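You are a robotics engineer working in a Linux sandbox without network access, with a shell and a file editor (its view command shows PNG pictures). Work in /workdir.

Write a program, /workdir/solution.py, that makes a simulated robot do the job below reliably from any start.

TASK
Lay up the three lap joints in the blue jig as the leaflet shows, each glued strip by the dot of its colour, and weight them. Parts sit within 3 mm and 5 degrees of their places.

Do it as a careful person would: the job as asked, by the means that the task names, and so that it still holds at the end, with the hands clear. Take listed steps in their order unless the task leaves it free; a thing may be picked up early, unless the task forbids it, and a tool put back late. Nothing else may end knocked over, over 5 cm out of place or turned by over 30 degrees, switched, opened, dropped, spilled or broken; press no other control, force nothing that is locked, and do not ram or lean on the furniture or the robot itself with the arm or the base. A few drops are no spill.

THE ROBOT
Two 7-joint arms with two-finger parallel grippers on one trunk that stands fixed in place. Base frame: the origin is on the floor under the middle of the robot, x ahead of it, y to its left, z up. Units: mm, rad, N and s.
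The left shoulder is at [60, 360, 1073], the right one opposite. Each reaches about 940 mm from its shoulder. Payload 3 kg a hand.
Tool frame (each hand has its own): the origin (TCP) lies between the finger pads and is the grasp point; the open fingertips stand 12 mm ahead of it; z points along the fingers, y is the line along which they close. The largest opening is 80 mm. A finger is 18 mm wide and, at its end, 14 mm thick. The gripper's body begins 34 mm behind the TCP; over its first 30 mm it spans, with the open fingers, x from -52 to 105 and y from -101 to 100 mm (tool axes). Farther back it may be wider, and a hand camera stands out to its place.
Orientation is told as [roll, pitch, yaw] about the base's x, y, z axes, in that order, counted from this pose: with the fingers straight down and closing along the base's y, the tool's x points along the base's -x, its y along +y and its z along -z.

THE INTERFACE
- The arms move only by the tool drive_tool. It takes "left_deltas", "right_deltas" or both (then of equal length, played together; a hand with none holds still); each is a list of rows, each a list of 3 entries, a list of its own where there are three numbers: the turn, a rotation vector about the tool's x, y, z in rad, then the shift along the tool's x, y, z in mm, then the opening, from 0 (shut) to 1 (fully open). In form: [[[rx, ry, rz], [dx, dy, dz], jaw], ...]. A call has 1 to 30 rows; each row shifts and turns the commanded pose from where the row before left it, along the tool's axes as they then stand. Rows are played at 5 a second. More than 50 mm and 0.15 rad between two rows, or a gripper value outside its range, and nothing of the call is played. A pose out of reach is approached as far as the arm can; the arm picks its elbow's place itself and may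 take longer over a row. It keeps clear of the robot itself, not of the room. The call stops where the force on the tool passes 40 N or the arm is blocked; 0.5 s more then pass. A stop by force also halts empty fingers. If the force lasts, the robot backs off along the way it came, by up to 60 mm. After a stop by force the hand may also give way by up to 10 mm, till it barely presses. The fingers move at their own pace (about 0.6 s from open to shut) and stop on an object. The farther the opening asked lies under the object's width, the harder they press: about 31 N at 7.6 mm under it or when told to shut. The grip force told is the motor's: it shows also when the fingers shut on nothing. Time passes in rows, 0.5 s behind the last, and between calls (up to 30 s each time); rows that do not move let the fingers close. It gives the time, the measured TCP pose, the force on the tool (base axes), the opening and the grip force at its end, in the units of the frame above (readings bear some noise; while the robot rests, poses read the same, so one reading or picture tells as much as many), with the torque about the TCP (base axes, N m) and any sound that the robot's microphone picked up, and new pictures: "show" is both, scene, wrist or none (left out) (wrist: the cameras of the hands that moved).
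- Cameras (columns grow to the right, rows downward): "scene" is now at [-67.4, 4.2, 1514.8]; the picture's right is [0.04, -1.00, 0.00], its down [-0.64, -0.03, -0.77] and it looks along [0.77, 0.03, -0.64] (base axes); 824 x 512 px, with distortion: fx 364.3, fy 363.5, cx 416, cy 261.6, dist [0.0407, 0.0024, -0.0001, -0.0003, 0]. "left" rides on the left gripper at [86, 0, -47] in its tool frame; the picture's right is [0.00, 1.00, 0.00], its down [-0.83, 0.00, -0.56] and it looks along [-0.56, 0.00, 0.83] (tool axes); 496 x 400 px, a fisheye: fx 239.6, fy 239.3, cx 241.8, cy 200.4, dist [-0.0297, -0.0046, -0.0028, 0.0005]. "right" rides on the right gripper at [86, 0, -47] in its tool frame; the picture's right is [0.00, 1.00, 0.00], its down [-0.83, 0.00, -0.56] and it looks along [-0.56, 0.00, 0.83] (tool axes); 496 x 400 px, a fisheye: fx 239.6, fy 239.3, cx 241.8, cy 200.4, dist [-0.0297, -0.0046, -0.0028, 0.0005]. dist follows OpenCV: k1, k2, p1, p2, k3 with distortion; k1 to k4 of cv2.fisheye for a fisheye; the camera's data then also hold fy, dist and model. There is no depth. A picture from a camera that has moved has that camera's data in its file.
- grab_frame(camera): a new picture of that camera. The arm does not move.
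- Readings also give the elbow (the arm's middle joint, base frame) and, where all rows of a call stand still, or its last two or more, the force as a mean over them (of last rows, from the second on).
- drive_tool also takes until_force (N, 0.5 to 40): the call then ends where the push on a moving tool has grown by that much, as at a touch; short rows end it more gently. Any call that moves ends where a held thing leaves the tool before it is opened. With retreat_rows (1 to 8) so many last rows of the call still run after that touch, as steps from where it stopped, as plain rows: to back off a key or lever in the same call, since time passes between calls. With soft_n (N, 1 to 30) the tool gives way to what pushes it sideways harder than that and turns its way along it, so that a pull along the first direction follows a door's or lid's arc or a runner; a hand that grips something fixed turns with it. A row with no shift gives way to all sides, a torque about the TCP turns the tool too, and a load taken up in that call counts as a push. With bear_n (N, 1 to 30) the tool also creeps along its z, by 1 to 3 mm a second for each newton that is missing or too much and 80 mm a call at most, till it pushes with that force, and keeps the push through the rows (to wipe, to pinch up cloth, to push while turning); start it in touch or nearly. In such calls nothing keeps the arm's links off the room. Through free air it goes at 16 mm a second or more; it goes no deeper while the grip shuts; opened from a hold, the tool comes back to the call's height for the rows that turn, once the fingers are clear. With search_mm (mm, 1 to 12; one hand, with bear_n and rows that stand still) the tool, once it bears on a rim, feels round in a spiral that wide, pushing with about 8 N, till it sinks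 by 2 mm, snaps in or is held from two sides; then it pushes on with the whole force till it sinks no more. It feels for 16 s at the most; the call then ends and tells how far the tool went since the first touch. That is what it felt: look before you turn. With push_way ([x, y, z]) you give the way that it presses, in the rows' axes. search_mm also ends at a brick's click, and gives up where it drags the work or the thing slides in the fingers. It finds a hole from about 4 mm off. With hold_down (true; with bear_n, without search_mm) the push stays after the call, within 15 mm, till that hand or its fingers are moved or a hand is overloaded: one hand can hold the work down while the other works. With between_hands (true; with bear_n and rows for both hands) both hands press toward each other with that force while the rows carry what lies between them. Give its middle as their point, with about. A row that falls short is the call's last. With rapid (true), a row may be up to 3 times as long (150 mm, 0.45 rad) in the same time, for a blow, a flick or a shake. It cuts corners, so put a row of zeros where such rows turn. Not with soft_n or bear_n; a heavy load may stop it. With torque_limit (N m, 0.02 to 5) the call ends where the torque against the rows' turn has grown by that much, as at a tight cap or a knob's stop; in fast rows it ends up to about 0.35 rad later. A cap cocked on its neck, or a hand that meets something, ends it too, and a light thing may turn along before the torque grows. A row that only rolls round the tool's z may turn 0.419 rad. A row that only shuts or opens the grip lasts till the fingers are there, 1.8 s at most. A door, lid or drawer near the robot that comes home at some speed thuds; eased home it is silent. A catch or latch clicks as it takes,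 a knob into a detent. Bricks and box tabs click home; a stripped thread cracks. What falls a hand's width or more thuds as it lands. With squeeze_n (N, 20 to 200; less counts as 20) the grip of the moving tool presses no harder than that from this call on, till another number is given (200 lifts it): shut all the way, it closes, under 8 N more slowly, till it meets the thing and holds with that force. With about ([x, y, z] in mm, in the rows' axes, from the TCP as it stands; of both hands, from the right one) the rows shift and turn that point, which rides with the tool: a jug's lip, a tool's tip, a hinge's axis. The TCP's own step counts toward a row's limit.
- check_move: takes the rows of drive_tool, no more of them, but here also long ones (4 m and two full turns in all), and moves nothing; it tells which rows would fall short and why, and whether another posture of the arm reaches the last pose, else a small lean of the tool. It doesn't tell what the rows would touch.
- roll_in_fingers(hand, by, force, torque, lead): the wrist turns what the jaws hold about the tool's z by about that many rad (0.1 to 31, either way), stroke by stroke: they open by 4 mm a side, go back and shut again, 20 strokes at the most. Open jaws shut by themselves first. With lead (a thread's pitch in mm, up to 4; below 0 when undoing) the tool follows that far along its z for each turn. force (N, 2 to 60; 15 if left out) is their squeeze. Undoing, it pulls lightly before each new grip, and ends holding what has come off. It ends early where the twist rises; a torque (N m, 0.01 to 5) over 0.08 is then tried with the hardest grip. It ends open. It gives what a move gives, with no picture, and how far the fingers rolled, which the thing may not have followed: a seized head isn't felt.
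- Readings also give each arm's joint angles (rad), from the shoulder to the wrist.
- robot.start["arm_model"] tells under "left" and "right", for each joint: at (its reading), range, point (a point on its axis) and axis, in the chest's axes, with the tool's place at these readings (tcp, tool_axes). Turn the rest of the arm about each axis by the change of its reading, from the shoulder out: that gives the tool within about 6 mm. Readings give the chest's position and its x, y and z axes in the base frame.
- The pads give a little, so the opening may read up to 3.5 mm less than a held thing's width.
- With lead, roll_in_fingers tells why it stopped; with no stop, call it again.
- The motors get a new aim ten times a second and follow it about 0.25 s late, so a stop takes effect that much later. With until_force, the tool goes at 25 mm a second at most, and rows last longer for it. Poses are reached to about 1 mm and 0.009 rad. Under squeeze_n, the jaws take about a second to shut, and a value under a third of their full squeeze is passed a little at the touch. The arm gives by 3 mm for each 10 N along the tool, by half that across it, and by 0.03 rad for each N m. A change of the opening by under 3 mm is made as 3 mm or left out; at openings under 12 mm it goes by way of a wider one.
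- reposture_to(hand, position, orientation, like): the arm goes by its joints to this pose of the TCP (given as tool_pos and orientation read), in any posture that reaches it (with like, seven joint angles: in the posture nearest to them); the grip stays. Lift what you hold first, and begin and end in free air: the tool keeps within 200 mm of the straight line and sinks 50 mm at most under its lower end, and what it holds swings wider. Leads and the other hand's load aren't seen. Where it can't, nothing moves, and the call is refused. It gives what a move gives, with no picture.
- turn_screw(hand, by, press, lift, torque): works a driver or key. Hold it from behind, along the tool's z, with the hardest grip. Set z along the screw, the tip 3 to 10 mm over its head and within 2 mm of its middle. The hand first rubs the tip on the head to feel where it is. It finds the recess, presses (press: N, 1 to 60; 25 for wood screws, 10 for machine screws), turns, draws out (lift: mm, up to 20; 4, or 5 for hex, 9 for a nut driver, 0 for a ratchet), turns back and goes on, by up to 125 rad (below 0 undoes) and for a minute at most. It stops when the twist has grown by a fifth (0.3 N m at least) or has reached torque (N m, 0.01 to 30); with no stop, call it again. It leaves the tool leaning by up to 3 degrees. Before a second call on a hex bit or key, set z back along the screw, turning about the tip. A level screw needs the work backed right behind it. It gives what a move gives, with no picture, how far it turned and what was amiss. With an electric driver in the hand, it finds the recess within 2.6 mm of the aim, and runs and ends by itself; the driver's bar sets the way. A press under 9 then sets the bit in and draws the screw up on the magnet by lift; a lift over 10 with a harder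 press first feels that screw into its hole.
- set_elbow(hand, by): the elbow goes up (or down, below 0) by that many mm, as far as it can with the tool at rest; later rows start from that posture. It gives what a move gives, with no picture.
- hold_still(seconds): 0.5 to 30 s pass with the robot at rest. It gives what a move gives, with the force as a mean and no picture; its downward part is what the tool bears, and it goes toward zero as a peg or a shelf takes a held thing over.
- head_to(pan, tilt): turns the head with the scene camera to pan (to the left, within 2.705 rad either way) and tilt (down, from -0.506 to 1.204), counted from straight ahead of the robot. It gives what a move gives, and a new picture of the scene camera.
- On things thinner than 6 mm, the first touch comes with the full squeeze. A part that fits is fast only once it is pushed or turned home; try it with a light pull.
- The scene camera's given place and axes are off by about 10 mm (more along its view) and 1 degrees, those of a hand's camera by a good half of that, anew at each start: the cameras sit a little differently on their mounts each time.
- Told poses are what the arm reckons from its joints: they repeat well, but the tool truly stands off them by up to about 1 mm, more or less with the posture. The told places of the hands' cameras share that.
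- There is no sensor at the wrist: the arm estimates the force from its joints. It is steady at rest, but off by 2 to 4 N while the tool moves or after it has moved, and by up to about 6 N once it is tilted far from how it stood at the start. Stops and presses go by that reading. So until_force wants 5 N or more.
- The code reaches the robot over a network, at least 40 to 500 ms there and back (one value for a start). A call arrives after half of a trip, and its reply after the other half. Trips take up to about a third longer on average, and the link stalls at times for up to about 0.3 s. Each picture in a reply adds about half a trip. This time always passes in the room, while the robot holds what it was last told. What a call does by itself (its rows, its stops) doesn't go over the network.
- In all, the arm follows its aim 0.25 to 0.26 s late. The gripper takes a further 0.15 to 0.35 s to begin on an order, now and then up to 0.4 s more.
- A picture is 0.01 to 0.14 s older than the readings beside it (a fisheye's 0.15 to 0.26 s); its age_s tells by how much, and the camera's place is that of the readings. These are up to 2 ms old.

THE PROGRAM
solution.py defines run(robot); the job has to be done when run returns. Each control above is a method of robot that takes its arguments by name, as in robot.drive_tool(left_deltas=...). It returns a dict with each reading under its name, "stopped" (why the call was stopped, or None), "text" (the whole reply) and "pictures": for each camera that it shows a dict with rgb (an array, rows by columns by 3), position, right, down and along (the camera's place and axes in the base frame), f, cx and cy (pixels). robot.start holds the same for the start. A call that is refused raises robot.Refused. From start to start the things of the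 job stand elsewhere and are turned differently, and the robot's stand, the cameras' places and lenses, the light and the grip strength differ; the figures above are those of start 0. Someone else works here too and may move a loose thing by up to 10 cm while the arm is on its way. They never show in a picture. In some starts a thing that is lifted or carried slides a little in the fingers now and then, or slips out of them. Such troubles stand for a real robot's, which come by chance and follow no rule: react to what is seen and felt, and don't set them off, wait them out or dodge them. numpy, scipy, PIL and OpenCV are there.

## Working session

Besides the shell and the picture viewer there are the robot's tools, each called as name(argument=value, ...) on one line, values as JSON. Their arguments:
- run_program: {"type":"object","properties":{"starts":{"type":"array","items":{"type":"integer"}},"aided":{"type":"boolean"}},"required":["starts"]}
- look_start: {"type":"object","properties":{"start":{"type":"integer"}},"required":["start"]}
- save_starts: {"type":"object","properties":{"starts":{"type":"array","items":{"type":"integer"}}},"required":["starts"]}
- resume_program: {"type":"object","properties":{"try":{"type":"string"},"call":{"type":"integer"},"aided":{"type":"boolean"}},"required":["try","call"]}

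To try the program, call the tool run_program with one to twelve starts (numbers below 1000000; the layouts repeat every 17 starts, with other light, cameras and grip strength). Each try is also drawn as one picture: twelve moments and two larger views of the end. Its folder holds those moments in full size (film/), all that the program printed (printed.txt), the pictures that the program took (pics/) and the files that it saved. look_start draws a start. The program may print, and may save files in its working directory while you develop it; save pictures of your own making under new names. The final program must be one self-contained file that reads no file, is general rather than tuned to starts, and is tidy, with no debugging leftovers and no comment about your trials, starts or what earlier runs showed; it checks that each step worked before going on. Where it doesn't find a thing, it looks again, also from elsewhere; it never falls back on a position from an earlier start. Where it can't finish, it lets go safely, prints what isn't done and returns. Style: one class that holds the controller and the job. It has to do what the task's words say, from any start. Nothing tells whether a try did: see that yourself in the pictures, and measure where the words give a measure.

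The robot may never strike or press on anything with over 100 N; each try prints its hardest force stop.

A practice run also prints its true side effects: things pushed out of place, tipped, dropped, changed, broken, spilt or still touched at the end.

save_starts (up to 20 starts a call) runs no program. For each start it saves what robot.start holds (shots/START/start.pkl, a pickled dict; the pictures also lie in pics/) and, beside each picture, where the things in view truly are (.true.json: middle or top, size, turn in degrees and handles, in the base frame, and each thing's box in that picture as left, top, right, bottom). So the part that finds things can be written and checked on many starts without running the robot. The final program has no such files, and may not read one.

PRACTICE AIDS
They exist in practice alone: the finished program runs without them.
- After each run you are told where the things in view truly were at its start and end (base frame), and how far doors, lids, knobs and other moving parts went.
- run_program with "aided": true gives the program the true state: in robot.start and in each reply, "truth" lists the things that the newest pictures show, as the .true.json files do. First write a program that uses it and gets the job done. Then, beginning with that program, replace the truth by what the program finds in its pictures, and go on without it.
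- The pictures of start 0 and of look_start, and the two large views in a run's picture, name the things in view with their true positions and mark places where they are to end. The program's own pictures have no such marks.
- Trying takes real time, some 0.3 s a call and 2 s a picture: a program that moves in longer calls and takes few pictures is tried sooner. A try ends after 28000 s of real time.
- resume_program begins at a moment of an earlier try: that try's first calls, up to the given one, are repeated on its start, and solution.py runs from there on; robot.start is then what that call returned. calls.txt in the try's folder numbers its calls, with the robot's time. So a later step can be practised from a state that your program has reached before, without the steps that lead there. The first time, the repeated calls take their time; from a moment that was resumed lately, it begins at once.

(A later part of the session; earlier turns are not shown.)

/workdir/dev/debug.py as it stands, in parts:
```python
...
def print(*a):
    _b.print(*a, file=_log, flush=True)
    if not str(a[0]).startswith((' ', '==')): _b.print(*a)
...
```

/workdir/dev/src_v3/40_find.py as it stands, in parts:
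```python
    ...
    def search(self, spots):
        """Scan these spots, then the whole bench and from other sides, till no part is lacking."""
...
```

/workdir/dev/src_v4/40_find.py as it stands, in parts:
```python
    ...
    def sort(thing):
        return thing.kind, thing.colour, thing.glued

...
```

```bash
cd /workdir; cat src/50_plan.py
```

```text
    # ------------------------------------------------------------------ planning grips

    def laid(self):
        """The parts that are in the jig, with their poses in the base frame."""
        return [Record(kind=seat.kind, pose=self.jig @ seat.place) for seat in self.seats if seat.filled]

    @staticmethod
    def block(kind, frame):
        shape = SHAPES[kind]
        return frame, shape.a, shape.b, shape.round, shape.height

    @staticmethod
    def middle(kind, frame):
        """The middle of a part, or of a weight's head."""
        return apply(frame, (0, 0, -min(SHAPES[kind].height, HEAD_HEIGHT) / 2))

    @staticmethod
    def heading(part):
        """Which way a part's length runs, seen from above."""
        x, y = part.pose[:2, 2 if part.kind == "weight" else 0]
        return np.arctan2(y, x)

    def footing(self):
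        """The jig with what is laid in it, and the leaflet, each piece as the arguments of solid()."""
        blocks = [(self.jig @ pose(z=-PLATE_DROP), 120, 100)] + self.leaflet
        for y, side in itertools.product(RAILS, (1, -1)):
            blocks += [(self.jig @ pose(48 * side, y), 48, 8),
                       (self.jig @ pose(PIN_X * side, y, PIN_HEIGHT), 3, 3, True),
                       (self.jig @ pose(GUIDE_X * side, y + GUIDE_Y, GUIDE_HEIGHT), 2.8, 2.8, True),
                       (self.jig @ pose(GUIDE_X * side, y - GUIDE_Y, GUIDE_HEIGHT), 2.8, 2.8, True)]
        for y in (POST_Y, -POST_Y):
            blocks += [(self.jig @ pose(0, y, POST_SHOULDER), 8, 8, True),
                       (self.jig @ pose(0, y, POST_HEIGHT), 4, 4, True)]
        return blocks + [self.block(part.kind, part.pose) for part in self.laid()]

    def ground(self, margin, without=None):
        """The heights of all that is on the bench, but for one part."""
        parts = [self.block(part.kind, part.pose) for part in self.loose if part is not without]
        return self.height_map(self.footing() + self.fixtures + parts, margin)

    def height_map(self, blocks, margin):
        """A map of heights, a cell to the millimetre, with each block widened by the margin."""
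        heights = np.full(MAP_SIZE[::-1], self.bench, np.float32)
        solids = [solid(frame, a + margin, b + margin, *more) for frame, a, b, *more in blocks]
        for points in sorted(solids, key=lambda points: points[:, 2].max()):
            hull = cv2.convexHull(np.rint(8 * (points[:, :2] - MAP_CORNER)).astype(np.int32))
            cv2.fillConvexPoly(heights, hull, float(points[:, 2].max()), shift=3)
        return heights

    @staticmethod
    def surface(low, high, step):
        """Points on the faces of a box."""
        axes = [np.linspace(a, b, int((b - a) / step) + 2) for a, b in zip(low, high)]
        points = np.stack(np.meshgrid(*axes), -1).reshape(-1, 3)
        return points[((points <= low) | (points >= high)).any(1)]

    def hand_cloud(self, kind=None):
        """Points on the hand's surface as it opens round such a part, or shut; all but the pads keep 2 mm off."""
        openings = (2 * SHAPES[kind].b, 2 * SHAPES[kind].b + JAW_PLAY) if kind else (0, 0)
        return np.vstack([self.surface(low - 2 * (number > 1), high + 2 * (number > 1), max(4, -high[2] / 6))
                          for number, (low, high) in enumerate(self.hand_boxes(*openings))])

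    @staticmethod
    def gaps(heights, points):
        """How far each point lies above a map of heights."""
        i, j = np.clip(np.rint(points[:, :2] - MAP_CORNER).astype(int), 0, np.array(MAP_SIZE) - 1).T
        return points[:, 2] - heights[j, i]

    def clearance(self, heights, points):
        return self.gaps(heights, points).min()

    @classmethod
    def body(cls, kind):
        """Points on a part's surface, in its own frame."""
        shape = SHAPES[kind]
        if not shape.round:
            return cls.surface(np.array([-shape.a, -shape.b, -shape.height]), np.array([shape.a, shape.b, 0]), 4)
        return np.vstack([arc(0, 0, -z, shape.a if z <= HEAD_HEIGHT else STEM_RADIUS, 16)[:, :3]
                          for z in np.linspace(0, shape.height, int(shape.height / 6) + 1 + (kind == "disc"))])

    def settle(self, part):
        """Lift a part's pose out of what lies under it, as the pictures tell heights least well."""
        sunk = -self.clearance(self.ground(-2, part), apply(part.pose, self.body(part.kind)))
        if 0 < sunk < 3:
            part.pose = raised(part.pose, sunk)

    @staticmethod
    def fingertips(tool):
        return apply(tool, [(0, 20, 12), (0, -20, 12)])

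    def pose_cost(self, hand, tool, cloud, grounds):
        """How awkward it is to work at this pose; infinite if the hand cannot."""
        spare, twist = self.reach(hand, tool)
        if abs(twist) > TWIST_RANGE - 0.02 or spare < LEAST_SPARE or tool[2, 2] > -0.25:
            return np.inf
        if self.clearance(grounds[0], apply(tool, cloud[::23])) < 0:
            return np.inf
        points = apply(tool, cloud)
        spare, room = min(spare, self.reach(hand, raised(tool, 45))[0]), self.clearance(grounds[0], points)
        if spare < LEAST_SPARE or room < 0:
            return np.inf
        tips = self.fingertips(tool)
        failures = sum(max(1 - min(np.abs(tips - old).max(), np.abs(tips[::-1] - old).max()) / 40, 0)
                       for old in self.failed_grasps)
        camera_out = max(tool[0, 0], 0)
        return (0.3 * max(25 - spare, 0) + 20 * max(abs(twist) - TWIST_RANGE + 0.2, 0) + 0.3 * abs(twist)
                + 4 * camera_out + 3 * (room < 1.5) + 12 * failures
                + sum(2 * (self.clearance(wider, points) < 0) for wider in grounds[1:]))

    @staticmethod
    def list_grips(kind):
        """Ways to hold a part, the plainest first: each a cost and the tool's pose in the part's frame."""
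        shape, grips = SHAPES[kind], []
        sides = (0, np.pi) if kind == "strip" else (0,)
        offsets = {"strip": range(-46, 47, 4), "bar": (0, -25, 25, -50, 50, -70, 70, -90, 90),
                   "disc": (0,), "weight": (0, -3, 3, -5, 5, -7, 7)}[kind]
        pitches = range(-110, 111, 5) if kind == "weight" else range(-50, 51, 5)
        rolls = (0,) if kind == "weight" else {s * r for s in (1, -1) for r in (0, 3, 5, 7, 12, 18, 25, 33, 42)}
        pad = np.array(list(itertools.product(np.linspace(-9, 9, 37), [0], np.linspace(-6, 12, 37))))
        for side, offset, pitch, roll, depth in itertools.product(sides, offsets, pitches, rolls, shape.depths):
            p, r = np.radians(pitch), np.radians(roll)
            lean = pose(z=12 * np.cos(p) + 9 * abs(np.sin(p)) - shape.b * abs(np.sin(r)) - depth, pitch=p) @ DOWN
            # The hand is shifted so that the middle of what its pads cover lies at the offset.
            x, _, z = apply(lean, pad).T
            covered = (z < 0) & (z > -shape.height)
            grip = pose(offset, roll=r, yaw=side) @ pose(-x[covered].mean() if covered.any() else 0) @ lean
            cost = (0.25 * abs(pitch) + 0.3 * max(-10 - pitch, 0) + 0.8 * max(pitch - 35, 0) + 0.4 * abs(roll)
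                    + DEPTH_COSTS[shape.depths.index(depth)] + {"bar": 0.1, "weight": 2}.get(kind, 0) * abs(offset))
            if kind == "strip":
                # A strip is best held near its hole, and with the camera over that end.
                cost += 0.08 * abs(offset - 14) + 0.5 * max(abs(offset) - 30, 0) + 2.5 * (side == 0)
                cost += 12 * (offset - 9 < GLUE_X)
            if depth < shape.height + 2 < 10:
                # At the very tips, only pads that lie square get a hold.
                cost += 0.8 * (abs(pitch) + abs(roll))
            grips.append((cost, grip))
        return sorted(grips, key=lambda entry: entry[0])

    @staticmethod
    def upright(kind, grip):
        """The grip, turned with the part about its length till the fingers close level, as for setting it aside."""
        lean = np.arctan(grip[2, 1] / grip[1, 1])
        return pose(z=SHAPES[kind].b * abs(np.sin(lean)), roll=-lean) @ grip

    def best_spot(self, hand, kind, frames, grip, cloud, grounds):
        """The cheapest of these poses and of their turns under which the part looks the same: cost, pose, turn."""
        spins = {"strip": [0], "bar": [0, np.pi]}.get(kind, np.radians(np.arange(0, 360, 6)))
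        return min(((self.pose_cost(hand, frame @ pose(yaw=spin) @ grip, cloud, grounds), frame, spin)
                    for frame in frames for spin in spins), key=lambda spot: spot[0], default=(np.inf, None, 0))

    def free_stands(self, kind, without=None):
        """The poses in which such a part could be set on a stand that nothing else lies on."""
        heights, shape = self.ground(1, without), SHAPES[kind]
        top = self.surface(np.array([-shape.a, -shape.b, 0]), np.array([shape.a, shape.b, 0]), 4)
        stands = [stand.pose @ pose(yaw=turn) for stand in self.stands for turn in (0, np.pi)[:1 + (kind == "strip")]
                  if stand.kind == kind and self.clearance(heights, apply(stand.pose, top)) > 1.6]
        return stands + self.free_beds(without) * (kind == "weight")

    def free_beds(self, without):
        """The poses in which a weight could lie in the open on a board, with its top toward the nearer arm."""
        heights, body, beds = self.ground(6, without), self.body("weight"), []
        for frame, a, b in self.boards:
            for x, y, z in apply(frame, [(u * (a - 30), v * (b - 30), SHAPES["weight"].a + 0.1)
                                         for u, v in itertools.product(np.linspace(-1, 1, 7), repeat=2)]):
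                dx, dy = min((shoulder[:2] - (x, y) for shoulder in SHOULDER.values()), key=np.linalg.norm)
                beds.append(pose(x, y, z, pitch=np.pi / 2, yaw=np.arctan2(dy, dx)) @ pose(z=HEAD_HEIGHT / 2))
        return [bed for bed in beds if self.clearance(heights, apply(bed, body)) > 0]

    def plan(self, part, goal=None):
        """The best way to take a part from where it lies to the goal pose, or else to a free stand; or None."""
        kind, cloud = part.kind, self.hand_cloud(part.kind)
        self.settle(part)
        grounds = [self.ground(margin, part) for margin in MARGINS]
        goals = self.free_stands(kind, part) if goal is None else [goal]
        if kind not in self.grips:
            self.grips[kind] = self.list_grips(kind)
        best = Record(cost=np.inf)
        for (cost, grip), hand in itertools.product(self.grips[kind], SIDE):
            if cost >= best.cost:
                break
            take_cost, _, take_spin = self.best_spot(hand, kind, [part.pose], grip, cloud, grounds)
            if cost + take_cost < best.cost:
                put_grip = self.upright(kind, grip) if goal is None else grip
                put_cost, _, put_spin = self.best_spot(hand, kind, goals, put_grip, cloud, grounds)
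                cost += put_cost + take_cost + (hand != self.hand)
                if cost < best.cost:
                    best = Record(way="aside" if goal is None else "lay", cost=cost, part=part, hand=hand, grip=grip,
                                  take_spin=take_spin, put_spin=put_spin)
        return best if best.cost < np.inf else None

    def roomy_shifts(self, part):
        """The straight, free shifts after which a hand would have room to take a part from above, the best first."""
        shape, cloud, middle = SHAPES[part.kind], self.hand_cloud(part.kind), self.middle(part.kind, part.pose)
        ground, *grounds = (self.ground(margin, part) for margin in (-1, 3.5, 6, 9))
        body = apply(part.pose, self.body(part.kind))
        tips = body[:, 2].min() + (10 if part.kind == "weight" else 2)
        frame = pose(*middle[:2], tips + 12, yaw=self.heading(part))
        tools = [frame @ pose(x * shape.a, yaw=turn) @ DOWN
                 for x in ((0,) if shape.round else np.linspace(-0.5, 0.9, 8))
                 for turn in np.arange(0, 2 * np.pi, np.pi / 18 if part.kind == "disc" else np.pi)]
        sunk, front, found = np.mean(self.gaps(ground, body) < -2), min(middle[0], self.jig[0, 3] - 100), []
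        for angle in self.heading(part) + np.arange(24) * np.pi / 12:
            for far in range(6, 100, 6):
                shift = far * np.array([np.cos(angle), np.sin(angle), 0])
                if np.mean(self.gaps(ground, body + shift) < -2) > sunk + 0.01 or middle[0] + shift[0] < front:
                    break
                cost = min(self.pose_cost(hand, pose(*shift) @ tool, cloud, grounds) for hand in SIDE for tool in tools)
                propped = self.gaps(ground, body * (1, 1, 0) + shift).min() < -body[:, 2].min() - 4
                found.append((cost + 0.05 * far + 10 * propped, shift))
        return [shift for cost, shift in sorted(found, key=lambda entry: entry[0]) if cost < np.inf]

    def plan_drag(self, part):
        """A way to drag a hemmed-in part into the open, under the shut fingertips; or None."""
        shape, cloud, grounds = SHAPES[part.kind], self.hand_cloud(), [self.ground(1, part)]
        spots = apply(part.pose, [(x * shape.a, y * shape.b, 0) for y in (0, 0.45, -0.45) for x in (0, 0.4, -0.4)])
        if part.kind == "weight":
            spots = [self.middle(part.kind, part.pose) + (0, 0, shape.a)]
        presses = []
        for (number, spot), hand, turn, pitch in itertools.product(enumerate(spots), SIDE, range(12), (0, -0.3, 0.3)):
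            corner = pose(9 * np.sign(pitch), 0, 12)
            tool = pose(*spot, pitch=pitch, yaw=self.heading(part) + turn * np.pi / 6) @ DOWN @ inverse(corner)
            presses.append((self.pose_cost(hand, tool, cloud, grounds) + 2 * number + 30 * abs(pitch), hand, tool))
        presses = sorted((press for press in presses if press[0] < np.inf), key=lambda press: press[0])
        for shift, (cost, hand, tool) in itertools.product(self.roomy_shifts(part), presses):
            if all(self.pose_cost(hand, pose(*shift * share) @ tool, cloud, grounds) < np.inf
                   for share in (1, 0.5, 0.25, 0.75)):
                return Record(way="drag", cost=cost + DRAG_COST, part=part, hand=hand, press=tool, shift=shift)
        return None
```

```bash
cd /workdir; cat src/60_job.py src/90_run.py; cat dev/debug.py dev/drop.py
```

```text
    # ------------------------------------------------------------------ taking a part

    def refind(self, part, views):
        """Correct a loose part's pose from closer pictures. Tells whether it may still be where it was."""
        looks, lean = self.looks(part.kind, part.pose), 0.004 if part.level else 0.04
        screens = self.clutter([other for other in self.laid() + self.loose if other is not part])
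        if self.samples(views[-1], looks, part.pose, screens)[-1].mean() < 0.35:
            return True
        start = self.best_of(looks, self.around(part.pose, x=(3, 1), y=(3, 1)), views[-1:], screens)
        fit = self.fit(looks, start, views, (3, 3, 0.8, lean, lean, 0.05), screens)
        if fit.support < 0.62 or gap(fit.pose, part.pose) > 6:
            self.missed.append(part.pose)
            return False
        part.pose = levelled(fit.pose) if part.level else fit.pose
        self.settle(part)
        return True

    def holding(self):
        """Whether the fingers are shut on something as wide as the load, which may be held aslant."""
        return -10 < self.reply[self.hand + "_width"] - 2 * SHAPES[self.load.kind].b < 2.5

    def take(self, plan):
        """Pick a part up as planned. Tells whether the fingers have closed on it."""
        part = plan.part
        self.use(plan.hand)

        def grasp():
            return part.pose @ pose(yaw=plan.take_spin) @ plan.grip

        if not self.travel(raised(grasp(), 45), 2 * SHAPES[part.kind].b + JAW_PLAY):
            return False
        views = [self.look()]
        if not (self.refind(part, views) and self.nudge(raised(grasp(), 22), step=10, until_force=10)
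                and self.refind(part, views + [self.look()])):
            return False
        self.nudge(raised(grasp(), 11), step=6, until_force=8)
        # For a shallow grip, the fingertips feel for what the part lies on.
        shallow = apply(plan.grip, [(9, 0, 12), (-9, 0, 12)])[:, 2].min() > -4.5
        if not self.nudge(raised(grasp(), -4 * shallow), step=2, until_force=7) and self.tool[2, 3] - grasp()[2, 3] > 2.5:
            return False
        self.set_opening(0.0)
        # The fingers centre the part between them and square it, but do not move it along their pads.
        held = inverse(plan.grip)
        held[[0, 2], 3] = apply(inverse(self.tool), part.pose[:3, 3])[[0, 2]]
        self.load = Record(kind=part.kind, gripped=held, held=held, source=self.tool @ held)
        if not self.holding():
            self.let_go()
            return False
        self.loose = [other for other in self.loose if other is not part]
        return True

    def drag(self, plan):
        """Press the shut fingertips on a part and draw it along. Gives the place where it should then lie."""
        self.use(plan.hand)
        if self.travel(raised(plan.press, 40), 0.0) and self.nudge(raised(plan.press, 14), step=8, until_force=8):
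            self.lower(22, step=2, force=6)
            self.drive([self.aim[self.hand] + [*plan.shift, 0, 0, 0]], 4, bear_n=5, until_force=15)
        self.rise(30, step=8)
        self.failed_grasps.append(self.fingertips(plan.press))
        self.loose = [other for other in self.loose if other is not plan.part]
        return plan.part.pose[:2, 3] + plan.shift[:2]

    def let_go(self):
        """Open the fingers just enough, and draw them up."""
        self.set_opening(2 * SHAPES[self.load.kind].b + JAW_PLAY)
        self.load = None
        self.rise(40, step=8)

    def see_load(self, view):
        """Measure how the part lies in the fingers, where it may have slid. Tells whether it is still there."""
        if not self.holding():
            return False
        looks = "bare weight" if self.load.kind == "weight" else self.load.kind
        expected = view.tool @ self.load.gripped
        spread = (0.3, 0.4, 0.4, 0.006, 0.008, 0.001) if looks == "disc" else (1, 0.6, 0.6, 0.015, 0.025, 0.015)
        fit = max((self.fit(looks, view.tool @ start, [view], spread) for start in (self.load.gripped, self.load.held)),
                  key=lambda fit: fit.support - 0.02 * np.linalg.norm(fit.pose[:3, 3] - expected[:3, 3]))
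        if fit.support < 0.85:
            pivot = pose(z=np.clip(self.load.gripped[2, 3], 0, 12))
            along = 4 if SHAPES[self.load.kind].round else 16
            slides = [view.tool @ slide @ inverse(pivot) @ self.load.gripped
                      for slide in self.around(pivot, x=(along, 1), z=(20, 1), pitch=(0.48, 0.04))]
            slid = self.fit(looks, self.best_of(looks, slides, [view]), [view], (2, 0.6, 2, 0.06, 0.06, 0.015))
            if slid.support > max(fit.support + 0.12, 0.6):
                fit, self.load.gripped = slid, inverse(view.tool) @ slid.pose
        if fit.support > 0.4:
            self.load.held = inverse(view.tool) @ fit.pose
        return True

    def set_aside(self):
        """Set the part in the hand down on a free stand, where it comes to lie level. Gives the place."""
        kind = self.load.kind
        self.carry(self.tool)
        self.see_load(self.look())
        grip = self.upright(kind, inverse(self.load.held))
        cost, stand, spin = self.best_spot(self.hand, kind, self.free_stands(kind), grip, self.hand_cloud(kind),
                                           [self.ground(margin) for margin in MARGINS])
        tool = stand @ pose(yaw=spin) @ grip if cost < np.inf else self.load.source @ inverse(self.load.held)
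        above = 40 if kind == "weight" else 12
        if self.carry(raised(tool, above + 5)):
            self.nudge(raised(tool, above), step=10, until_force=8)
        if self.holding():
            self.lower(self.tool[2, 3] - tool[2, 3] + 20, step=2)
        self.let_go()
        return tool[:2, 3]

    # ------------------------------------------------------------------ placing a part

    def screens(self, view, but=None):
        """What may hide the jig in a picture: the posts, the parts that are laid and the one in the hand."""
        post = np.array([-5.0, -5.0, -PLATE_DROP]), np.array([5.0, 5.0, POST_SHOULDER - 1])
        screens = [(self.jig @ pose(0, y), *post) for y in (POST_Y, -POST_Y)]
        screens += [self.screen(part.kind, part.pose) for part in self.laid() if part.kind != but]
        if self.load:
            screens.append(self.screen(self.load.kind, view.tool @ self.load.held))
        return screens

    def see_jig(self, view):
        """Correct the jig's pose from a close picture. Tells whether it was seen."""
        fit = self.fit("close jig", self.jig, [view], (1.5, 1.5, 0.7, 0.004, 0.004, 0.008), self.screens(view))
        if fit.support > 0.62:
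            self.jig = levelled(fit.pose)
        return fit.support > 0.62

    def seek_jig(self):
        """Look for the jig from higher up, as it is not where it was."""
        known = self.jig
        for yaw, back in ((0, 40), (0.6, 0), (-0.6, 80)):
            view = self.look_at(known[:3, 3], yaw, 0, back, 190)
            spotted = self.spot_jig(view, known[:2, 3], 640)
            self.jig = known if spotted is None else spotted @ pose(yaw=np.pi * (spotted[:3, 0] @ known[:3, 0] < 0))
            near = self.around(self.jig, x=(15, 1.5), y=(15, 1.5), yaw=(0.08, 0.02))
            self.jig = self.best_of("jig", near, [view], self.screens(view))
            if self.see_jig(view):
                return
        raise RuntimeError("the jig was not found again")

    def seat_pose(self, seat, view):
        """Where the part belongs: by the jig, but for a weight by its hole in the bar."""
        goal = self.jig @ seat.place
        if seat.kind == "weight":
            bar = next(part.pose for part in self.laid() if part.kind == "bar")
            fit = self.fit("bar", bar, [view], (0.6, 0.6, 0.4, 0.004, 0.004, 0.006), self.screens(view, but="bar"))
            if fit.support > 0.6:
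                holes = apply(fit.pose, [(x, 0, 0) for x, _ in SHAPES["bar"].holes])
                goal[:2, 3] = min(holes[:, :2], key=lambda hole: np.linalg.norm(hole - goal[:2, 3]))
        return goal

    @staticmethod
    def offsets(kind, frame, goal):
        """How far a part's underside lies from where it would at the goal: at its middle, or near both ends."""
        shape = SHAPES[kind]
        points = [(x, 0, -shape.height) for x in ((0,) if shape.round else (12 - shape.a, shape.a - 12))]
        return apply(frame, points) - apply(goal, points)

    def heights(self, goal):
        return self.offsets(self.load.kind, self.tool @ self.load.held, goal)[:, 2]

    def misfit(self, kind, frame, goal):
        return np.linalg.norm(self.offsets(kind, frame, goal)[:, :2], axis=1).max()

    def workable(self, goal):
        """Whether the hand can bring the part to the goal, as it holds it now."""
        tool = goal @ inverse(self.load.held)
        spare, twist = self.reach(self.hand, tool)
        return (spare > LEAST_SPARE - 5 and abs(twist) < TWIST_RANGE + 0.02
                and self.clearance(self.ground(0.3), apply(tool, self.hand_cloud(self.load.kind))) > -3)

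    def approach(self, seat, spin):
        return self.carry(raised(self.jig @ seat.place @ pose(yaw=spin), seat.entry + 12) @ inverse(self.load.held))

    def align(self, seat, spin, shift):
        """Bring the part just above its pins, by what the hand's camera shows. Gives its goal pose, or None."""
        for turn in range(8):
            view = self.look()
            if not self.see_load(view):
                return None
            if not self.see_jig(view):
                self.seek_jig()
                self.approach(seat, spin)
                continue
            goal, now = self.seat_pose(seat, view) @ pose(yaw=spin), view.tool @ self.load.held
            if not self.workable(goal):
                return None
            goal[:2, 3] += shift * unit(view.tool[:2, 0])
            above = self.heights(goal) - seat.entry
            if above.max() < 6 and self.misfit(seat.kind, now, goal) < 0.7 + 0.1 * turn:
                return goal
            height = seat.entry + (7 if above.max() > 15 else 3)
            self.nudge(raised(goal, height) @ inverse(self.load.held), step=8, until_force=10)
        return None

    def sink(self, seat, goal):
        """Lower the part for as long as it slides down its pins. Tells whether it got home."""
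        heights = self.heights(goal)
        while True:
            self.lower(heights.min() + 2.5, step=1.5, force=9 if seat.kind in ("bar", "weight") else 7)
            if not self.see_load(self.look()):
                return False
            before, heights = heights, self.heights(goal)
            if heights.min() < 2 and heights.max() < seat.entry - 3:
                return True
            if heights.max() > min(seat.entry, before.max()) - 1:
                return False

    def put(self, seat, spin):
        """Carry the part to its seat and lower it home. Tells whether it was let go there."""
        if not (self.holding() and self.approach(seat, spin)):
            return False
        # The camera judges least well along its view, so a part that meets a pin is tried nearer and farther.
        for shift in (0, 1.5, -1.5, 3, -3, 0):
            goal = self.align(seat, spin, shift)
            if goal is None:
                return False
            if self.sink(seat, goal):
                self.let_go()
                return True
            self.rise(max(seat.entry + 4 - self.heights(goal).min(), 3), step=4)
        return False

    def inspect(self, seat, spin):
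        """Look whether the part that was let go lies in its seat, if need be from other sides too."""
        for yaw in (None, 0.0, 0.9, -0.9):
            view = self.look() if yaw is None else self.look_at((self.jig @ seat.place)[:3, 3], yaw, 0, 10, 130)
            if not self.see_jig(view):
                self.seek_jig()
                continue
            goal = self.jig @ seat.place @ pose(yaw=spin)
            lean = 0.005 if seat.kind == "weight" else 0.02
            fit = self.fit(seat.kind, goal, [view], (2, 2, 1.5, lean, lean, 0.03))
            if fit.support > 0.6 and np.linalg.norm(self.offsets(seat.kind, fit.pose, goal), axis=1).max() < 3:
                seat.filled = True
                break
        return seat.filled

    # ------------------------------------------------------------------ the job

    def prepare(self):
        """Clear the view, measure the jig with both hands' cameras, read its dots and find the parts."""
        for self.hand in SIDE:
            self.park()
        self.jig = self.glimpse_jig()
        views = {}
        for hand in ("right", "left"):
            self.use(hand)
            views[hand] = self.measure_jig(self.jig)
            self.scan(self.jig[:2, 3] + (0, 290 * SIDE[hand]))
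        self.leaflet = self.find_leaflet(views["right"] + views["left"])
        self.seats = self.list_seats(views["left"])
        if not self.seats:
            raise RuntimeError("the colours of the jig's dots could not be read")
        self.keep(self.loose)
        for spot, turn in self.rounds():
            if any(self.lacking(seat) for seat in self.seats):
                self.scan(spot, turn)
        self.note_fixtures()

    def choose(self, seat):
        """What to do next for a seat. Stray parts come first; they may need a better grip or more room."""
        goal, parts = self.jig @ seat.place, self.parts_for(seat)
        for part in parts:
            if not self.at_home(part):
                plans = filter(None, (self.plan(part, goal), self.plan(part)))
                plan = min(plans, key=lambda plan: plan.cost + ASIDE_COST * (plan.way == "aside"), default=None)
                if not plan or (plan.cost > DRAG_COST and not part.level and part.kind != "weight"):
                    # A part that leans is better dragged flat than gripped awkwardly.
                    plan = min(filter(None, (plan, self.plan_drag(part))), key=lambda plan: plan.cost, default=None)
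                if plan:
                    return plan
        plans = [self.plan(part, goal) for part in parts if self.at_home(part)]
        if not any(plans):
            raise RuntimeError(f"no part for the {seat.name} is in sight and in reach")
        return min(filter(None, plans), key=lambda plan: plan.cost - 20 * plan.part.support)

    def attempt(self, seat, plan):
        """Carry out a plan. Unless that fills the seat, gives the places where its part is likely to be."""
        start = plan.part.pose[:2, 3]
        if plan.way == "drag":
            return [self.drag(plan)]
        if not self.take(plan):
            self.failed_grasps.append(self.fingertips(plan.part.pose @ pose(yaw=plan.take_spin) @ plan.grip))
            self.loose = [other for other in self.loose if other is not plan.part]
            return [start]
        if plan.way == "lay" and self.put(seat, plan.put_spin):
            return [] if self.inspect(seat, plan.put_spin) else [self.jig[:2, 3]]
        if self.holding():
            return [self.set_aside(), start]
        # The loss is felt some way after it happened.
        self.load = None
        return [0.7 * self.tool[:2, 3] + 0.3 * start, start]

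    def lay(self, seat):
        """Get a part into this seat, looking again and starting over where a step fails."""
        rounds, self.failed_grasps, self.missed = self.rounds(), [], []
        for _ in range(14):
            while rounds and self.lacking(seat):
                self.scan(*rounds.pop(0), seat)
            seated = any(self.apart(seat.kind, part.pose, self.jig @ seat.place) < 3 for part in self.parts_for(seat))
            if not (seated and self.inspect(seat, 0)):
                spots = self.attempt(seat, self.choose(seat))
                rounds[:0] = [(spot, turn) for turn in (0.0, -0.7) for spot in spots]
            if seat.filled:
                self.loose = self.distinct(self.loose)
                return
        raise RuntimeError(f"the {seat.name} could not be laid")

    def run(self):
        try:
            self.prepare()
            for seat in self.seats:
                self.lay(seat)
            print("The three lap joints are laid up and weighted.")
        except (RuntimeError, self.robot.Refused) as trouble:
            print(f"Stopped: {trouble}.")
            print("Not done:", ", ".join(seat.name for seat in self.seats if not seat.filled) or "everything")
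        if self.load and self.holding():
            self.set_aside()
        self.park()


def run(robot):
    LapJointJob(robot).run()


# ---- practice-only logging
import time as _time, pickle as _pickle, traceback as _tb
np.set_printoptions(precision=2, suppress=True, linewidth=200)
import builtins as _b
_log = open('log.txt', 'w')
def print(*a):
    _b.print(*a, file=_log, flush=True)
    if not str(a[0]).startswith((' ', '==')): _b.print(*a)
def _n(f):
    v = numbers(f); return '[%.2f %.2f %.2f | %.1f %.1f %.1f]' % (*v[:3], *np.degrees(v[3:]))
class Debug(LapJointJob):
    count = 0; calls = 0; quiet = False; last_view = None; marks = []
    def drive(self, stances, step=38.0, **o):
        ok = super().drive(stances, step, **o)
        h = self.hand; r = self.reply; m = numbers(self.tool @ DOWN) - self.aim[h]; m[3:] = wrap(m[3:]) * 1000
        if not o.get('show'):
            print(f"   t{r['time_s']:.1f} {h[0]} {_n(self.tool @ DOWN)} miss {m.round(1)} F {r[h + '_ft_force']} w {r[h + '_width']} sp {self.reach(h, self.tool)[0]:.0f} q {np.array(r[h + '_joint angles'])}",
                  '' if ok else 'NOT THERE ' + str(r['stopped'])[:110] + (' REACH' if 'out of reach' in r['text'] else ''),
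                  ' '.join(l for l in r['text'].split('\n') if 'sound' in l.lower() or 'heard' in l.lower()))
        return ok
    def flush(self):
        v = self.last_view
        if v is None: return
        im = cv2.resize(np.clip(v.image, 0, 255).astype(np.uint8), None, fx=2, fy=2, interpolation=cv2.INTER_CUBIC)
        for kind, fr, scr in self.marks:
            f = self.edges(v, kind, fr, 2, scr); at = self.project(v, apply(fr, f.own))
            for p, g in zip(at, f.good & (np.abs(f.offset) < 1.3)):
                cv2.circle(im, (int((p[0] + .5) * 2), int((p[1] + .5) * 2)), 1, (0, 255, 0) if g else (255, 0, 255), -1)
        cv2.putText(im, str(self.count), (8, 30), 0, 1, (255, 255, 0), 2)
        cv2.imwrite(f'v{self.count:03d}.jpg', im[..., ::-1])
        d = dict(vars(v)); d['image'] = None; d['slopes'] = {}
        _pickle.dump(dict(view=d, gain=self.gain, marks=self.marks, state=self.state, truth=self.truth), open(f'v{self.count:03d}.pkl', 'wb'))
        self.last_view = None
    def look(self):
        self.flush(); v = super().look(); self.count += 1; self.last_view = v; self.marks = []
        self.state = _pickle.dumps({k: x for k, x in vars(self).items() if k in ('aim', 'opening', 'hand', 'gain', 'mount', 'bench', 'jig', 'seats', 'loose', 'load', 'stands', 'fixtures', 'leaflet', 'failed_grasps', 'missed', 'boards', 'racks')}); self.truth = self.reply.get('truth')
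        if self.reply.get('truth') and self.load:
            T = [t for t in self.reply['truth'] if self.load.kind in t['name'].split()[-1]]
            if T:
                t = min(T, key=lambda t: np.linalg.norm(np.array(t['centre']) - v.tool[:3, 3])); print('      truth', t['name'], t['centre'], t['yaw'], t['tilt'], t['foot_top_z'])
        return v
    def fit(self, kind, frame, views, spread, screens=(), reaches=(4, 2.5, 2)):
        f = super().fit(kind, frame, views, spread, screens, reaches)
        if not self.quiet:
            self.marks.append((kind, f.pose, screens))
            print(f"    v{self.count} fit {kind} {_n(f.pose)} d {_n(inverse(frame) @ f.pose)} sup {f.support:.2f}", np.array(list(f.shares.values())).round(1) if 'jig' not in kind else len(f.shares))
        return f
    def scan(self, spot, turn=0.0, seat=None):
        self.quiet = True; t = _time.process_time(); super().scan(spot, turn, seat); self.quiet = False
        print('  detect', spot, 'v%d' % self.count, '%.1fs' % (_time.process_time() - t), 'lacking', [s.name for s in self.seats if self.lacking(s)])
        for p in self.loose:
            if not self.at_home(p): print('     ', p.kind, p.colour, p.glued, _n(p.pose), 'sup %.2f' % p.support, p.level)
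            self.marks.append((self.looks(p.kind, p.pose), p.pose, ()))
    def find_leaflet(self, views):
        r = super().find_leaflet(views); print('  leaflet', _n(r[0][0] @ pose(-50)) if r else None); return r
    def plan(self, part, goal=None):
        t = _time.process_time(); r = super().plan(part, goal); t = _time.process_time() - t
        if t > 3 or not r: print('   %splan' % ('' if r else '!!no '), 'aside' if goal is None else 'direct', '%.1fs' % t)
        return r
    def drag(self, plan):
        print('  DRAG', plan.shift.round(), plan.hand, _n(plan.press @ DOWN), 'part', _n(plan.part.pose)); return super().drag(plan)
    def sink(self, seat, goal):
        r = super().sink(seat, goal); print(f'      sunk {r} {self.heights(goal).min():.1f} {self.heights(goal).max():.1f}'); return r
    def workable(self, goal):
        r = super().workable(goal)
        if not r: print('   !!unworkable')
        return r
    def see_load(self, view):
        g = self.load.gripped; r = super().see_load(view)
        if g is not self.load.gripped: print(f'   !!slid v{self.count}', _n(inverse(g) @ self.load.gripped))
        if not r: print(f'   !!load not seen v{self.count} holding', self.holding())
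        return r
    def unwind(self):
        r = super().unwind()
        if r: print('   !!unwound', self.reply[self.hand + '_joint angles'])
        return r
    def set_aside(self):
        print('   !!set aside'); return super().set_aside()
    def seek_jig(self):
        print('   !!seek jig'); return super().seek_jig()
    def inspect(self, seat, spin):
        r = super().inspect(seat, spin); k, f, _ = self.marks[-1]
        if k == seat.kind: print('      lies', np.linalg.norm(self.offsets(k, f, self.jig @ seat.place @ pose(yaw=spin)), axis=1).max().round(1))
        if not r: print('   !!inspect failed')
        return r
    def match_jig(self, view, guess):
        self.quiet = True; f = super().match_jig(view, guess); self.quiet = False
        self.marks.append(('jig', f.pose, ())); print(f'    v{self.count} match', _n(f.pose), '%.2f' % f.support); return f
    def calibrate(self, *a):
        r = super().calibrate(*a); print('  calibrated', _n(r[0]), 'res %.2f' % r[1], _n(self.mount[self.hand])); return r
    def lay(self, seat):
        print('== LAY', seat.name); return super().lay(seat)
    def take(self, plan):
        print('  TAKE', plan.hand if plan.way == 'lay' else plan.hand + 'aside', 'cost %.1f' % plan.cost, 'grip', _n(plan.grip @ DOWN), 'spins', round(np.degrees(plan.take_spin)), round(np.degrees(plan.put_spin)), 'part', _n(plan.part.pose))
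        r = super().take(plan); print('  taken' if r else '  TAKE FAILED'); return r
    def misfit(self, kind, frame, goal):
        m = super().misfit(kind, frame, goal); print('      misfit %.2f' % m, _n(inverse(goal) @ frame)); return m


def run(robot):
    job = Debug(robot)
    try:
        job.run()
    except Exception:
        print(_tb.format_exc())
    job.flush()


# ---- practice-only: let parts go on the way, to try the recovery
class DropRobot:
    def __init__(self, robot): self._r = robot; self.armed = None
    def __getattr__(self, n): return getattr(self._r, n)
    def drive_tool(self, **kw):
        job = self.job; key = job.hand + '_deltas'; rows = kw[key]
        if job.stage: job.stage += 1
        if self.armed and job.load and job.stage == self.armed[0]:
            k = int(self.armed[1] * len(rows)); self.armed = None
            wide = (2 * SHAPES[job.load.kind].b + 4) / 80; still = [[0, 0, 0], [0, 0, 0], 0]
            rows = [list(r) for r in rows] + [list(still) for _ in range(6)]
            rows = rows[:min(k + 6, 30)]
            for r in rows[max(k - 1, 0):k + 3]: r[2] = wide
            self._r.drive_tool(**{key: rows})
            r = dict(self._r.drive_tool(**{key: [still]})); r['stopped'] = 'DROPPED (practice)'
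            return r
        return self._r.drive_tool(**kw)
class Dropper(Debug):
    stage = None
    def lay(self, seat):
        name = seat.name.split()[0]
        self.robot.armed = (self.rng.choice([2, 3], p=[0, 1]), FAR * self.rng.random()) if self.rng.random() < CHANCE[name] else None
        self.seat = seat; self.scans = 0
        if name in SKIP: return
        if seat.kind == 'weight' and not any(p.kind == 'bar' for p in self.laid()): return
        try:
            return super().lay(seat)
        except RuntimeError as e:
            print(' GAVE UP', e); self.seats = [s for s in self.seats if s is not seat]
            if self.load and self.holding(): self.set_aside()
            self.load = None
    def approach(self, seat, spin):
        self.stage = 1; r = super().approach(seat, spin); self.stage = None; return r
    def scan(self, spot, turn=0.0, seat=None):
        if self.stands:
            self.scans += 1
            if self.scans > SCANS: raise RuntimeError('too many scans')
        self.seen = {}; super().scan(spot, turn, seat)
        if not self.stands: return
        homes = [(s.kind, apply(s.pose, (0, 0, -SHAPES[s.kind].height / 2))) for s in self.stands + self.laid()]
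        for t in self.seen.values():
            k = t['name'].split()[-1]
            if k in SHAPES and not any(k == q and np.linalg.norm(c - t['centre']) < 4 for q, c in homes):
                print('      TRUE', t['name'], t['centre'], 'yaw', t['yaw'], 'tilt', t['tilt'], t['foot_top_z'], 'in jig', apply(inverse(self.jig), t['centre']).round())
    def look(self):
        v = super().look()
        for t in self.reply.get('truth') or (): getattr(self, 'seen', {})[t['name'], tuple(t['centre'])] = t
        return v
def run(robot):
    r = DropRobot(robot); job = r.job = Dropper(r)
    job.rng = np.random.default_rng(int(np.asarray(robot.start['pictures']['scene']['rgb']).sum()) + SEED)
    try:
        job.run()
    except Exception:
        print(_tb.format_exc())
    job.flush()
SEED = 4
SCANS = 9
FAR = 0.9
SKIP = ()
CHANCE = dict(glued=.5, disc=.5, plain=.5, guide=.6, weight=.6)
```

```bash
cd /workdir; cat dev/takes.py; ls runs | tail -5; python - <<'E'
import glob,re
import collections
W=collections.defaultdict(list)
for f in sorted(glob.glob('runs/0[12]*/log.txt')):
    L=open(f).read().split('\n'); kind=None
    for i,l in enumerate(L):
        if l.startswith('== LAY'):
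            kind=[k for k in ('strip','disc','bar','weight') if k in l][0]
        if l.strip()=='taken':
            m=re.search(r' w ([\d.]+)',L[i-1])
            if m: W[kind].append((float(m.group(1)),f.split('/')[1]))
for k,v in W.items():
    v.sort(); print(k,len(v),v[:14],v[-3:])
E
```

```text
import sys,glob,re
rows=[]
for d in sorted(glob.glob('/workdir/runs/*')):
    n=int(d.split('/')[-1][:3])
    if n<int(sys.argv[1]): continue
    try: L=open(d+'/log.txt').read().split('\n')
    except: continue
    seat=None;cur=None
    for l in L:
        if l.startswith('== LAY'): seat=l[7:]
        m=re.match(r'  TAKE (\w+) cost ([\d.]+) grip \[(.*?)\] spins .* part \[(.*?)\]',l)
        if m:
            g=[float(x) for x in m[3].replace('|','').split()]; p=[float(x) for x in m[4].replace('|','').split()]
            cur=(d.split('/')[-1],seat,m[1],float(m[2]),g,p)
        if cur and l.startswith(('  taken','  TAKE FAILED')):
            rows.append(cur+(l.startswith('  taken'),)); cur=None
        if l.startswith('  DRAG'): rows.append((d.split('/')[-1],seat,'DRAG '+l[6:110],0,None,None,None))
for r in rows:
    if r[4] is None: print(r[0],r[1],r[2]); continue
    if 'strip' not in r[1] and 'disc' not in r[1]: continue
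    p=r[5]
    if abs(p[3])>4 or abs(p[4])>4 or r[3]>30:
        print(r[0],r[1][:16],r[2],'c%.0f'%r[3],'o%.0f d%.1f r%.0f p%.0f'%(r[4][0],r[4][2],r[4][3],r[4][4]),'| z%.0f roll%.0f pitch%.0f'%(p[2],p[3],p[4]),'OK' if r[6] else 'FAIL')
025_start7
026_start14
026_start15
026_start16
026_start2
strip 475 [(0.0, '015_start7'), (0.0, '015_start7'), (16.0, '026_start15'), (23.2, '018_start10'), (23.3, '015_start7'), (23.4, '014_start2'), (23.5, '014_start12'), (23.5, '017_start64'), (23.5, '025_start11'), (23.5, '025_start12'), (23.5, '026_start2'), (23.6, '012_start20'), (23.6, '013_start42'), (23.6, '014_start13')] [(24.5, '019_start106'), (24.5, '019_start106'), (24.5, '025_start5')]
disc 205 [(0.0, '013_start47'), (21.8, '015_start7'), (21.8, '026_start2'), (22.0, '014_start13'), (22.1, '019_start101'), (22.1, '019_start103'), (22.2, '011_start2'), (22.2, '011_start4'), (22.2, '014_start2'), (22.2, '015_start7'), (22.2, '017_start56'), (22.2, '019_start108'), (22.2, '020_start2'), (22.2, '020_start4')] [(23.0, '022_start110'), (23.0, '025_start12'), (23.2, '019_start109')]
bar 52 [(0.0, '012_start20'), (25.5, '015_start7'), (25.5, '026_start14'), (25.6, '016_start6'), (25.6, '017_start56'), (25.6, '026_start2'), (25.7, '011_start5'), (25.7, '012_start20'), (25.7, '013_start34'), (25.7, '013_start40'), (25.7, '016_start6'), (25.7, '017_start53'), (25.7, '017_start64'), (25.7, '018_start9')] [(26.0, '013_start50'), (26.0, '019_start104'), (26.0, '019_start106')]
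weight 158 [(27.8, '013_start43'), (27.9, '018_start9'), (28.0, '026_start2'), (28.1, '018_start3'), (28.1, '018_start3'), (28.1, '018_start3'), (28.2, '012_start20'), (28.2, '013_start42'), (28.2, '013_start45'), (28.2, '017_start53'), (28.2, '017_start63'), (28.2, '018_start9'), (28.2, '019_start105'), (28.3, '011_start12')] [(28.9, '022_start3'), (28.9, '022_start3'), (28.9, '026_start14')]
```

```bash
cd /workdir; python - <<'E'
import glob,re
import collections
W=collections.defaultdict(list)
full=dict(strip=25,disc=24,bar=26,weight=29)
for f in sorted(glob.glob('runs/0[12]*/log.txt')):
    L=open(f).read().split('\n'); kind=None; on=False
    for i,l in enumerate(L):
        if l.startswith('== LAY'):
            kind=[k for k in ('strip','disc','bar','weight') if k in l][0]; on=False
        if l.strip()=='taken': on=True
        m=re.search(r' w ([\d.]+) sp',l)
        if m and on:
            w=float(m.group(1))
            if w>full[kind]+3 or w<1: on=False
            elif w<full[kind]-3: W[kind].append((w,f.split('/')[1],i))
for k,v in W.items():
    print(k,len(v),v[:60])
E
```

```text
strip 8 [(1.0, '016_start0', 61), (1.0, '016_start0', 62), (16.0, '026_start15', 155), (16.0, '026_start15', 156), (16.0, '026_start15', 162), (16.0, '026_start15', 163), (16.0, '026_start15', 164), (16.0, '026_start15', 165)]
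weight 1 [(21.8, '019_start105', 617)]
```

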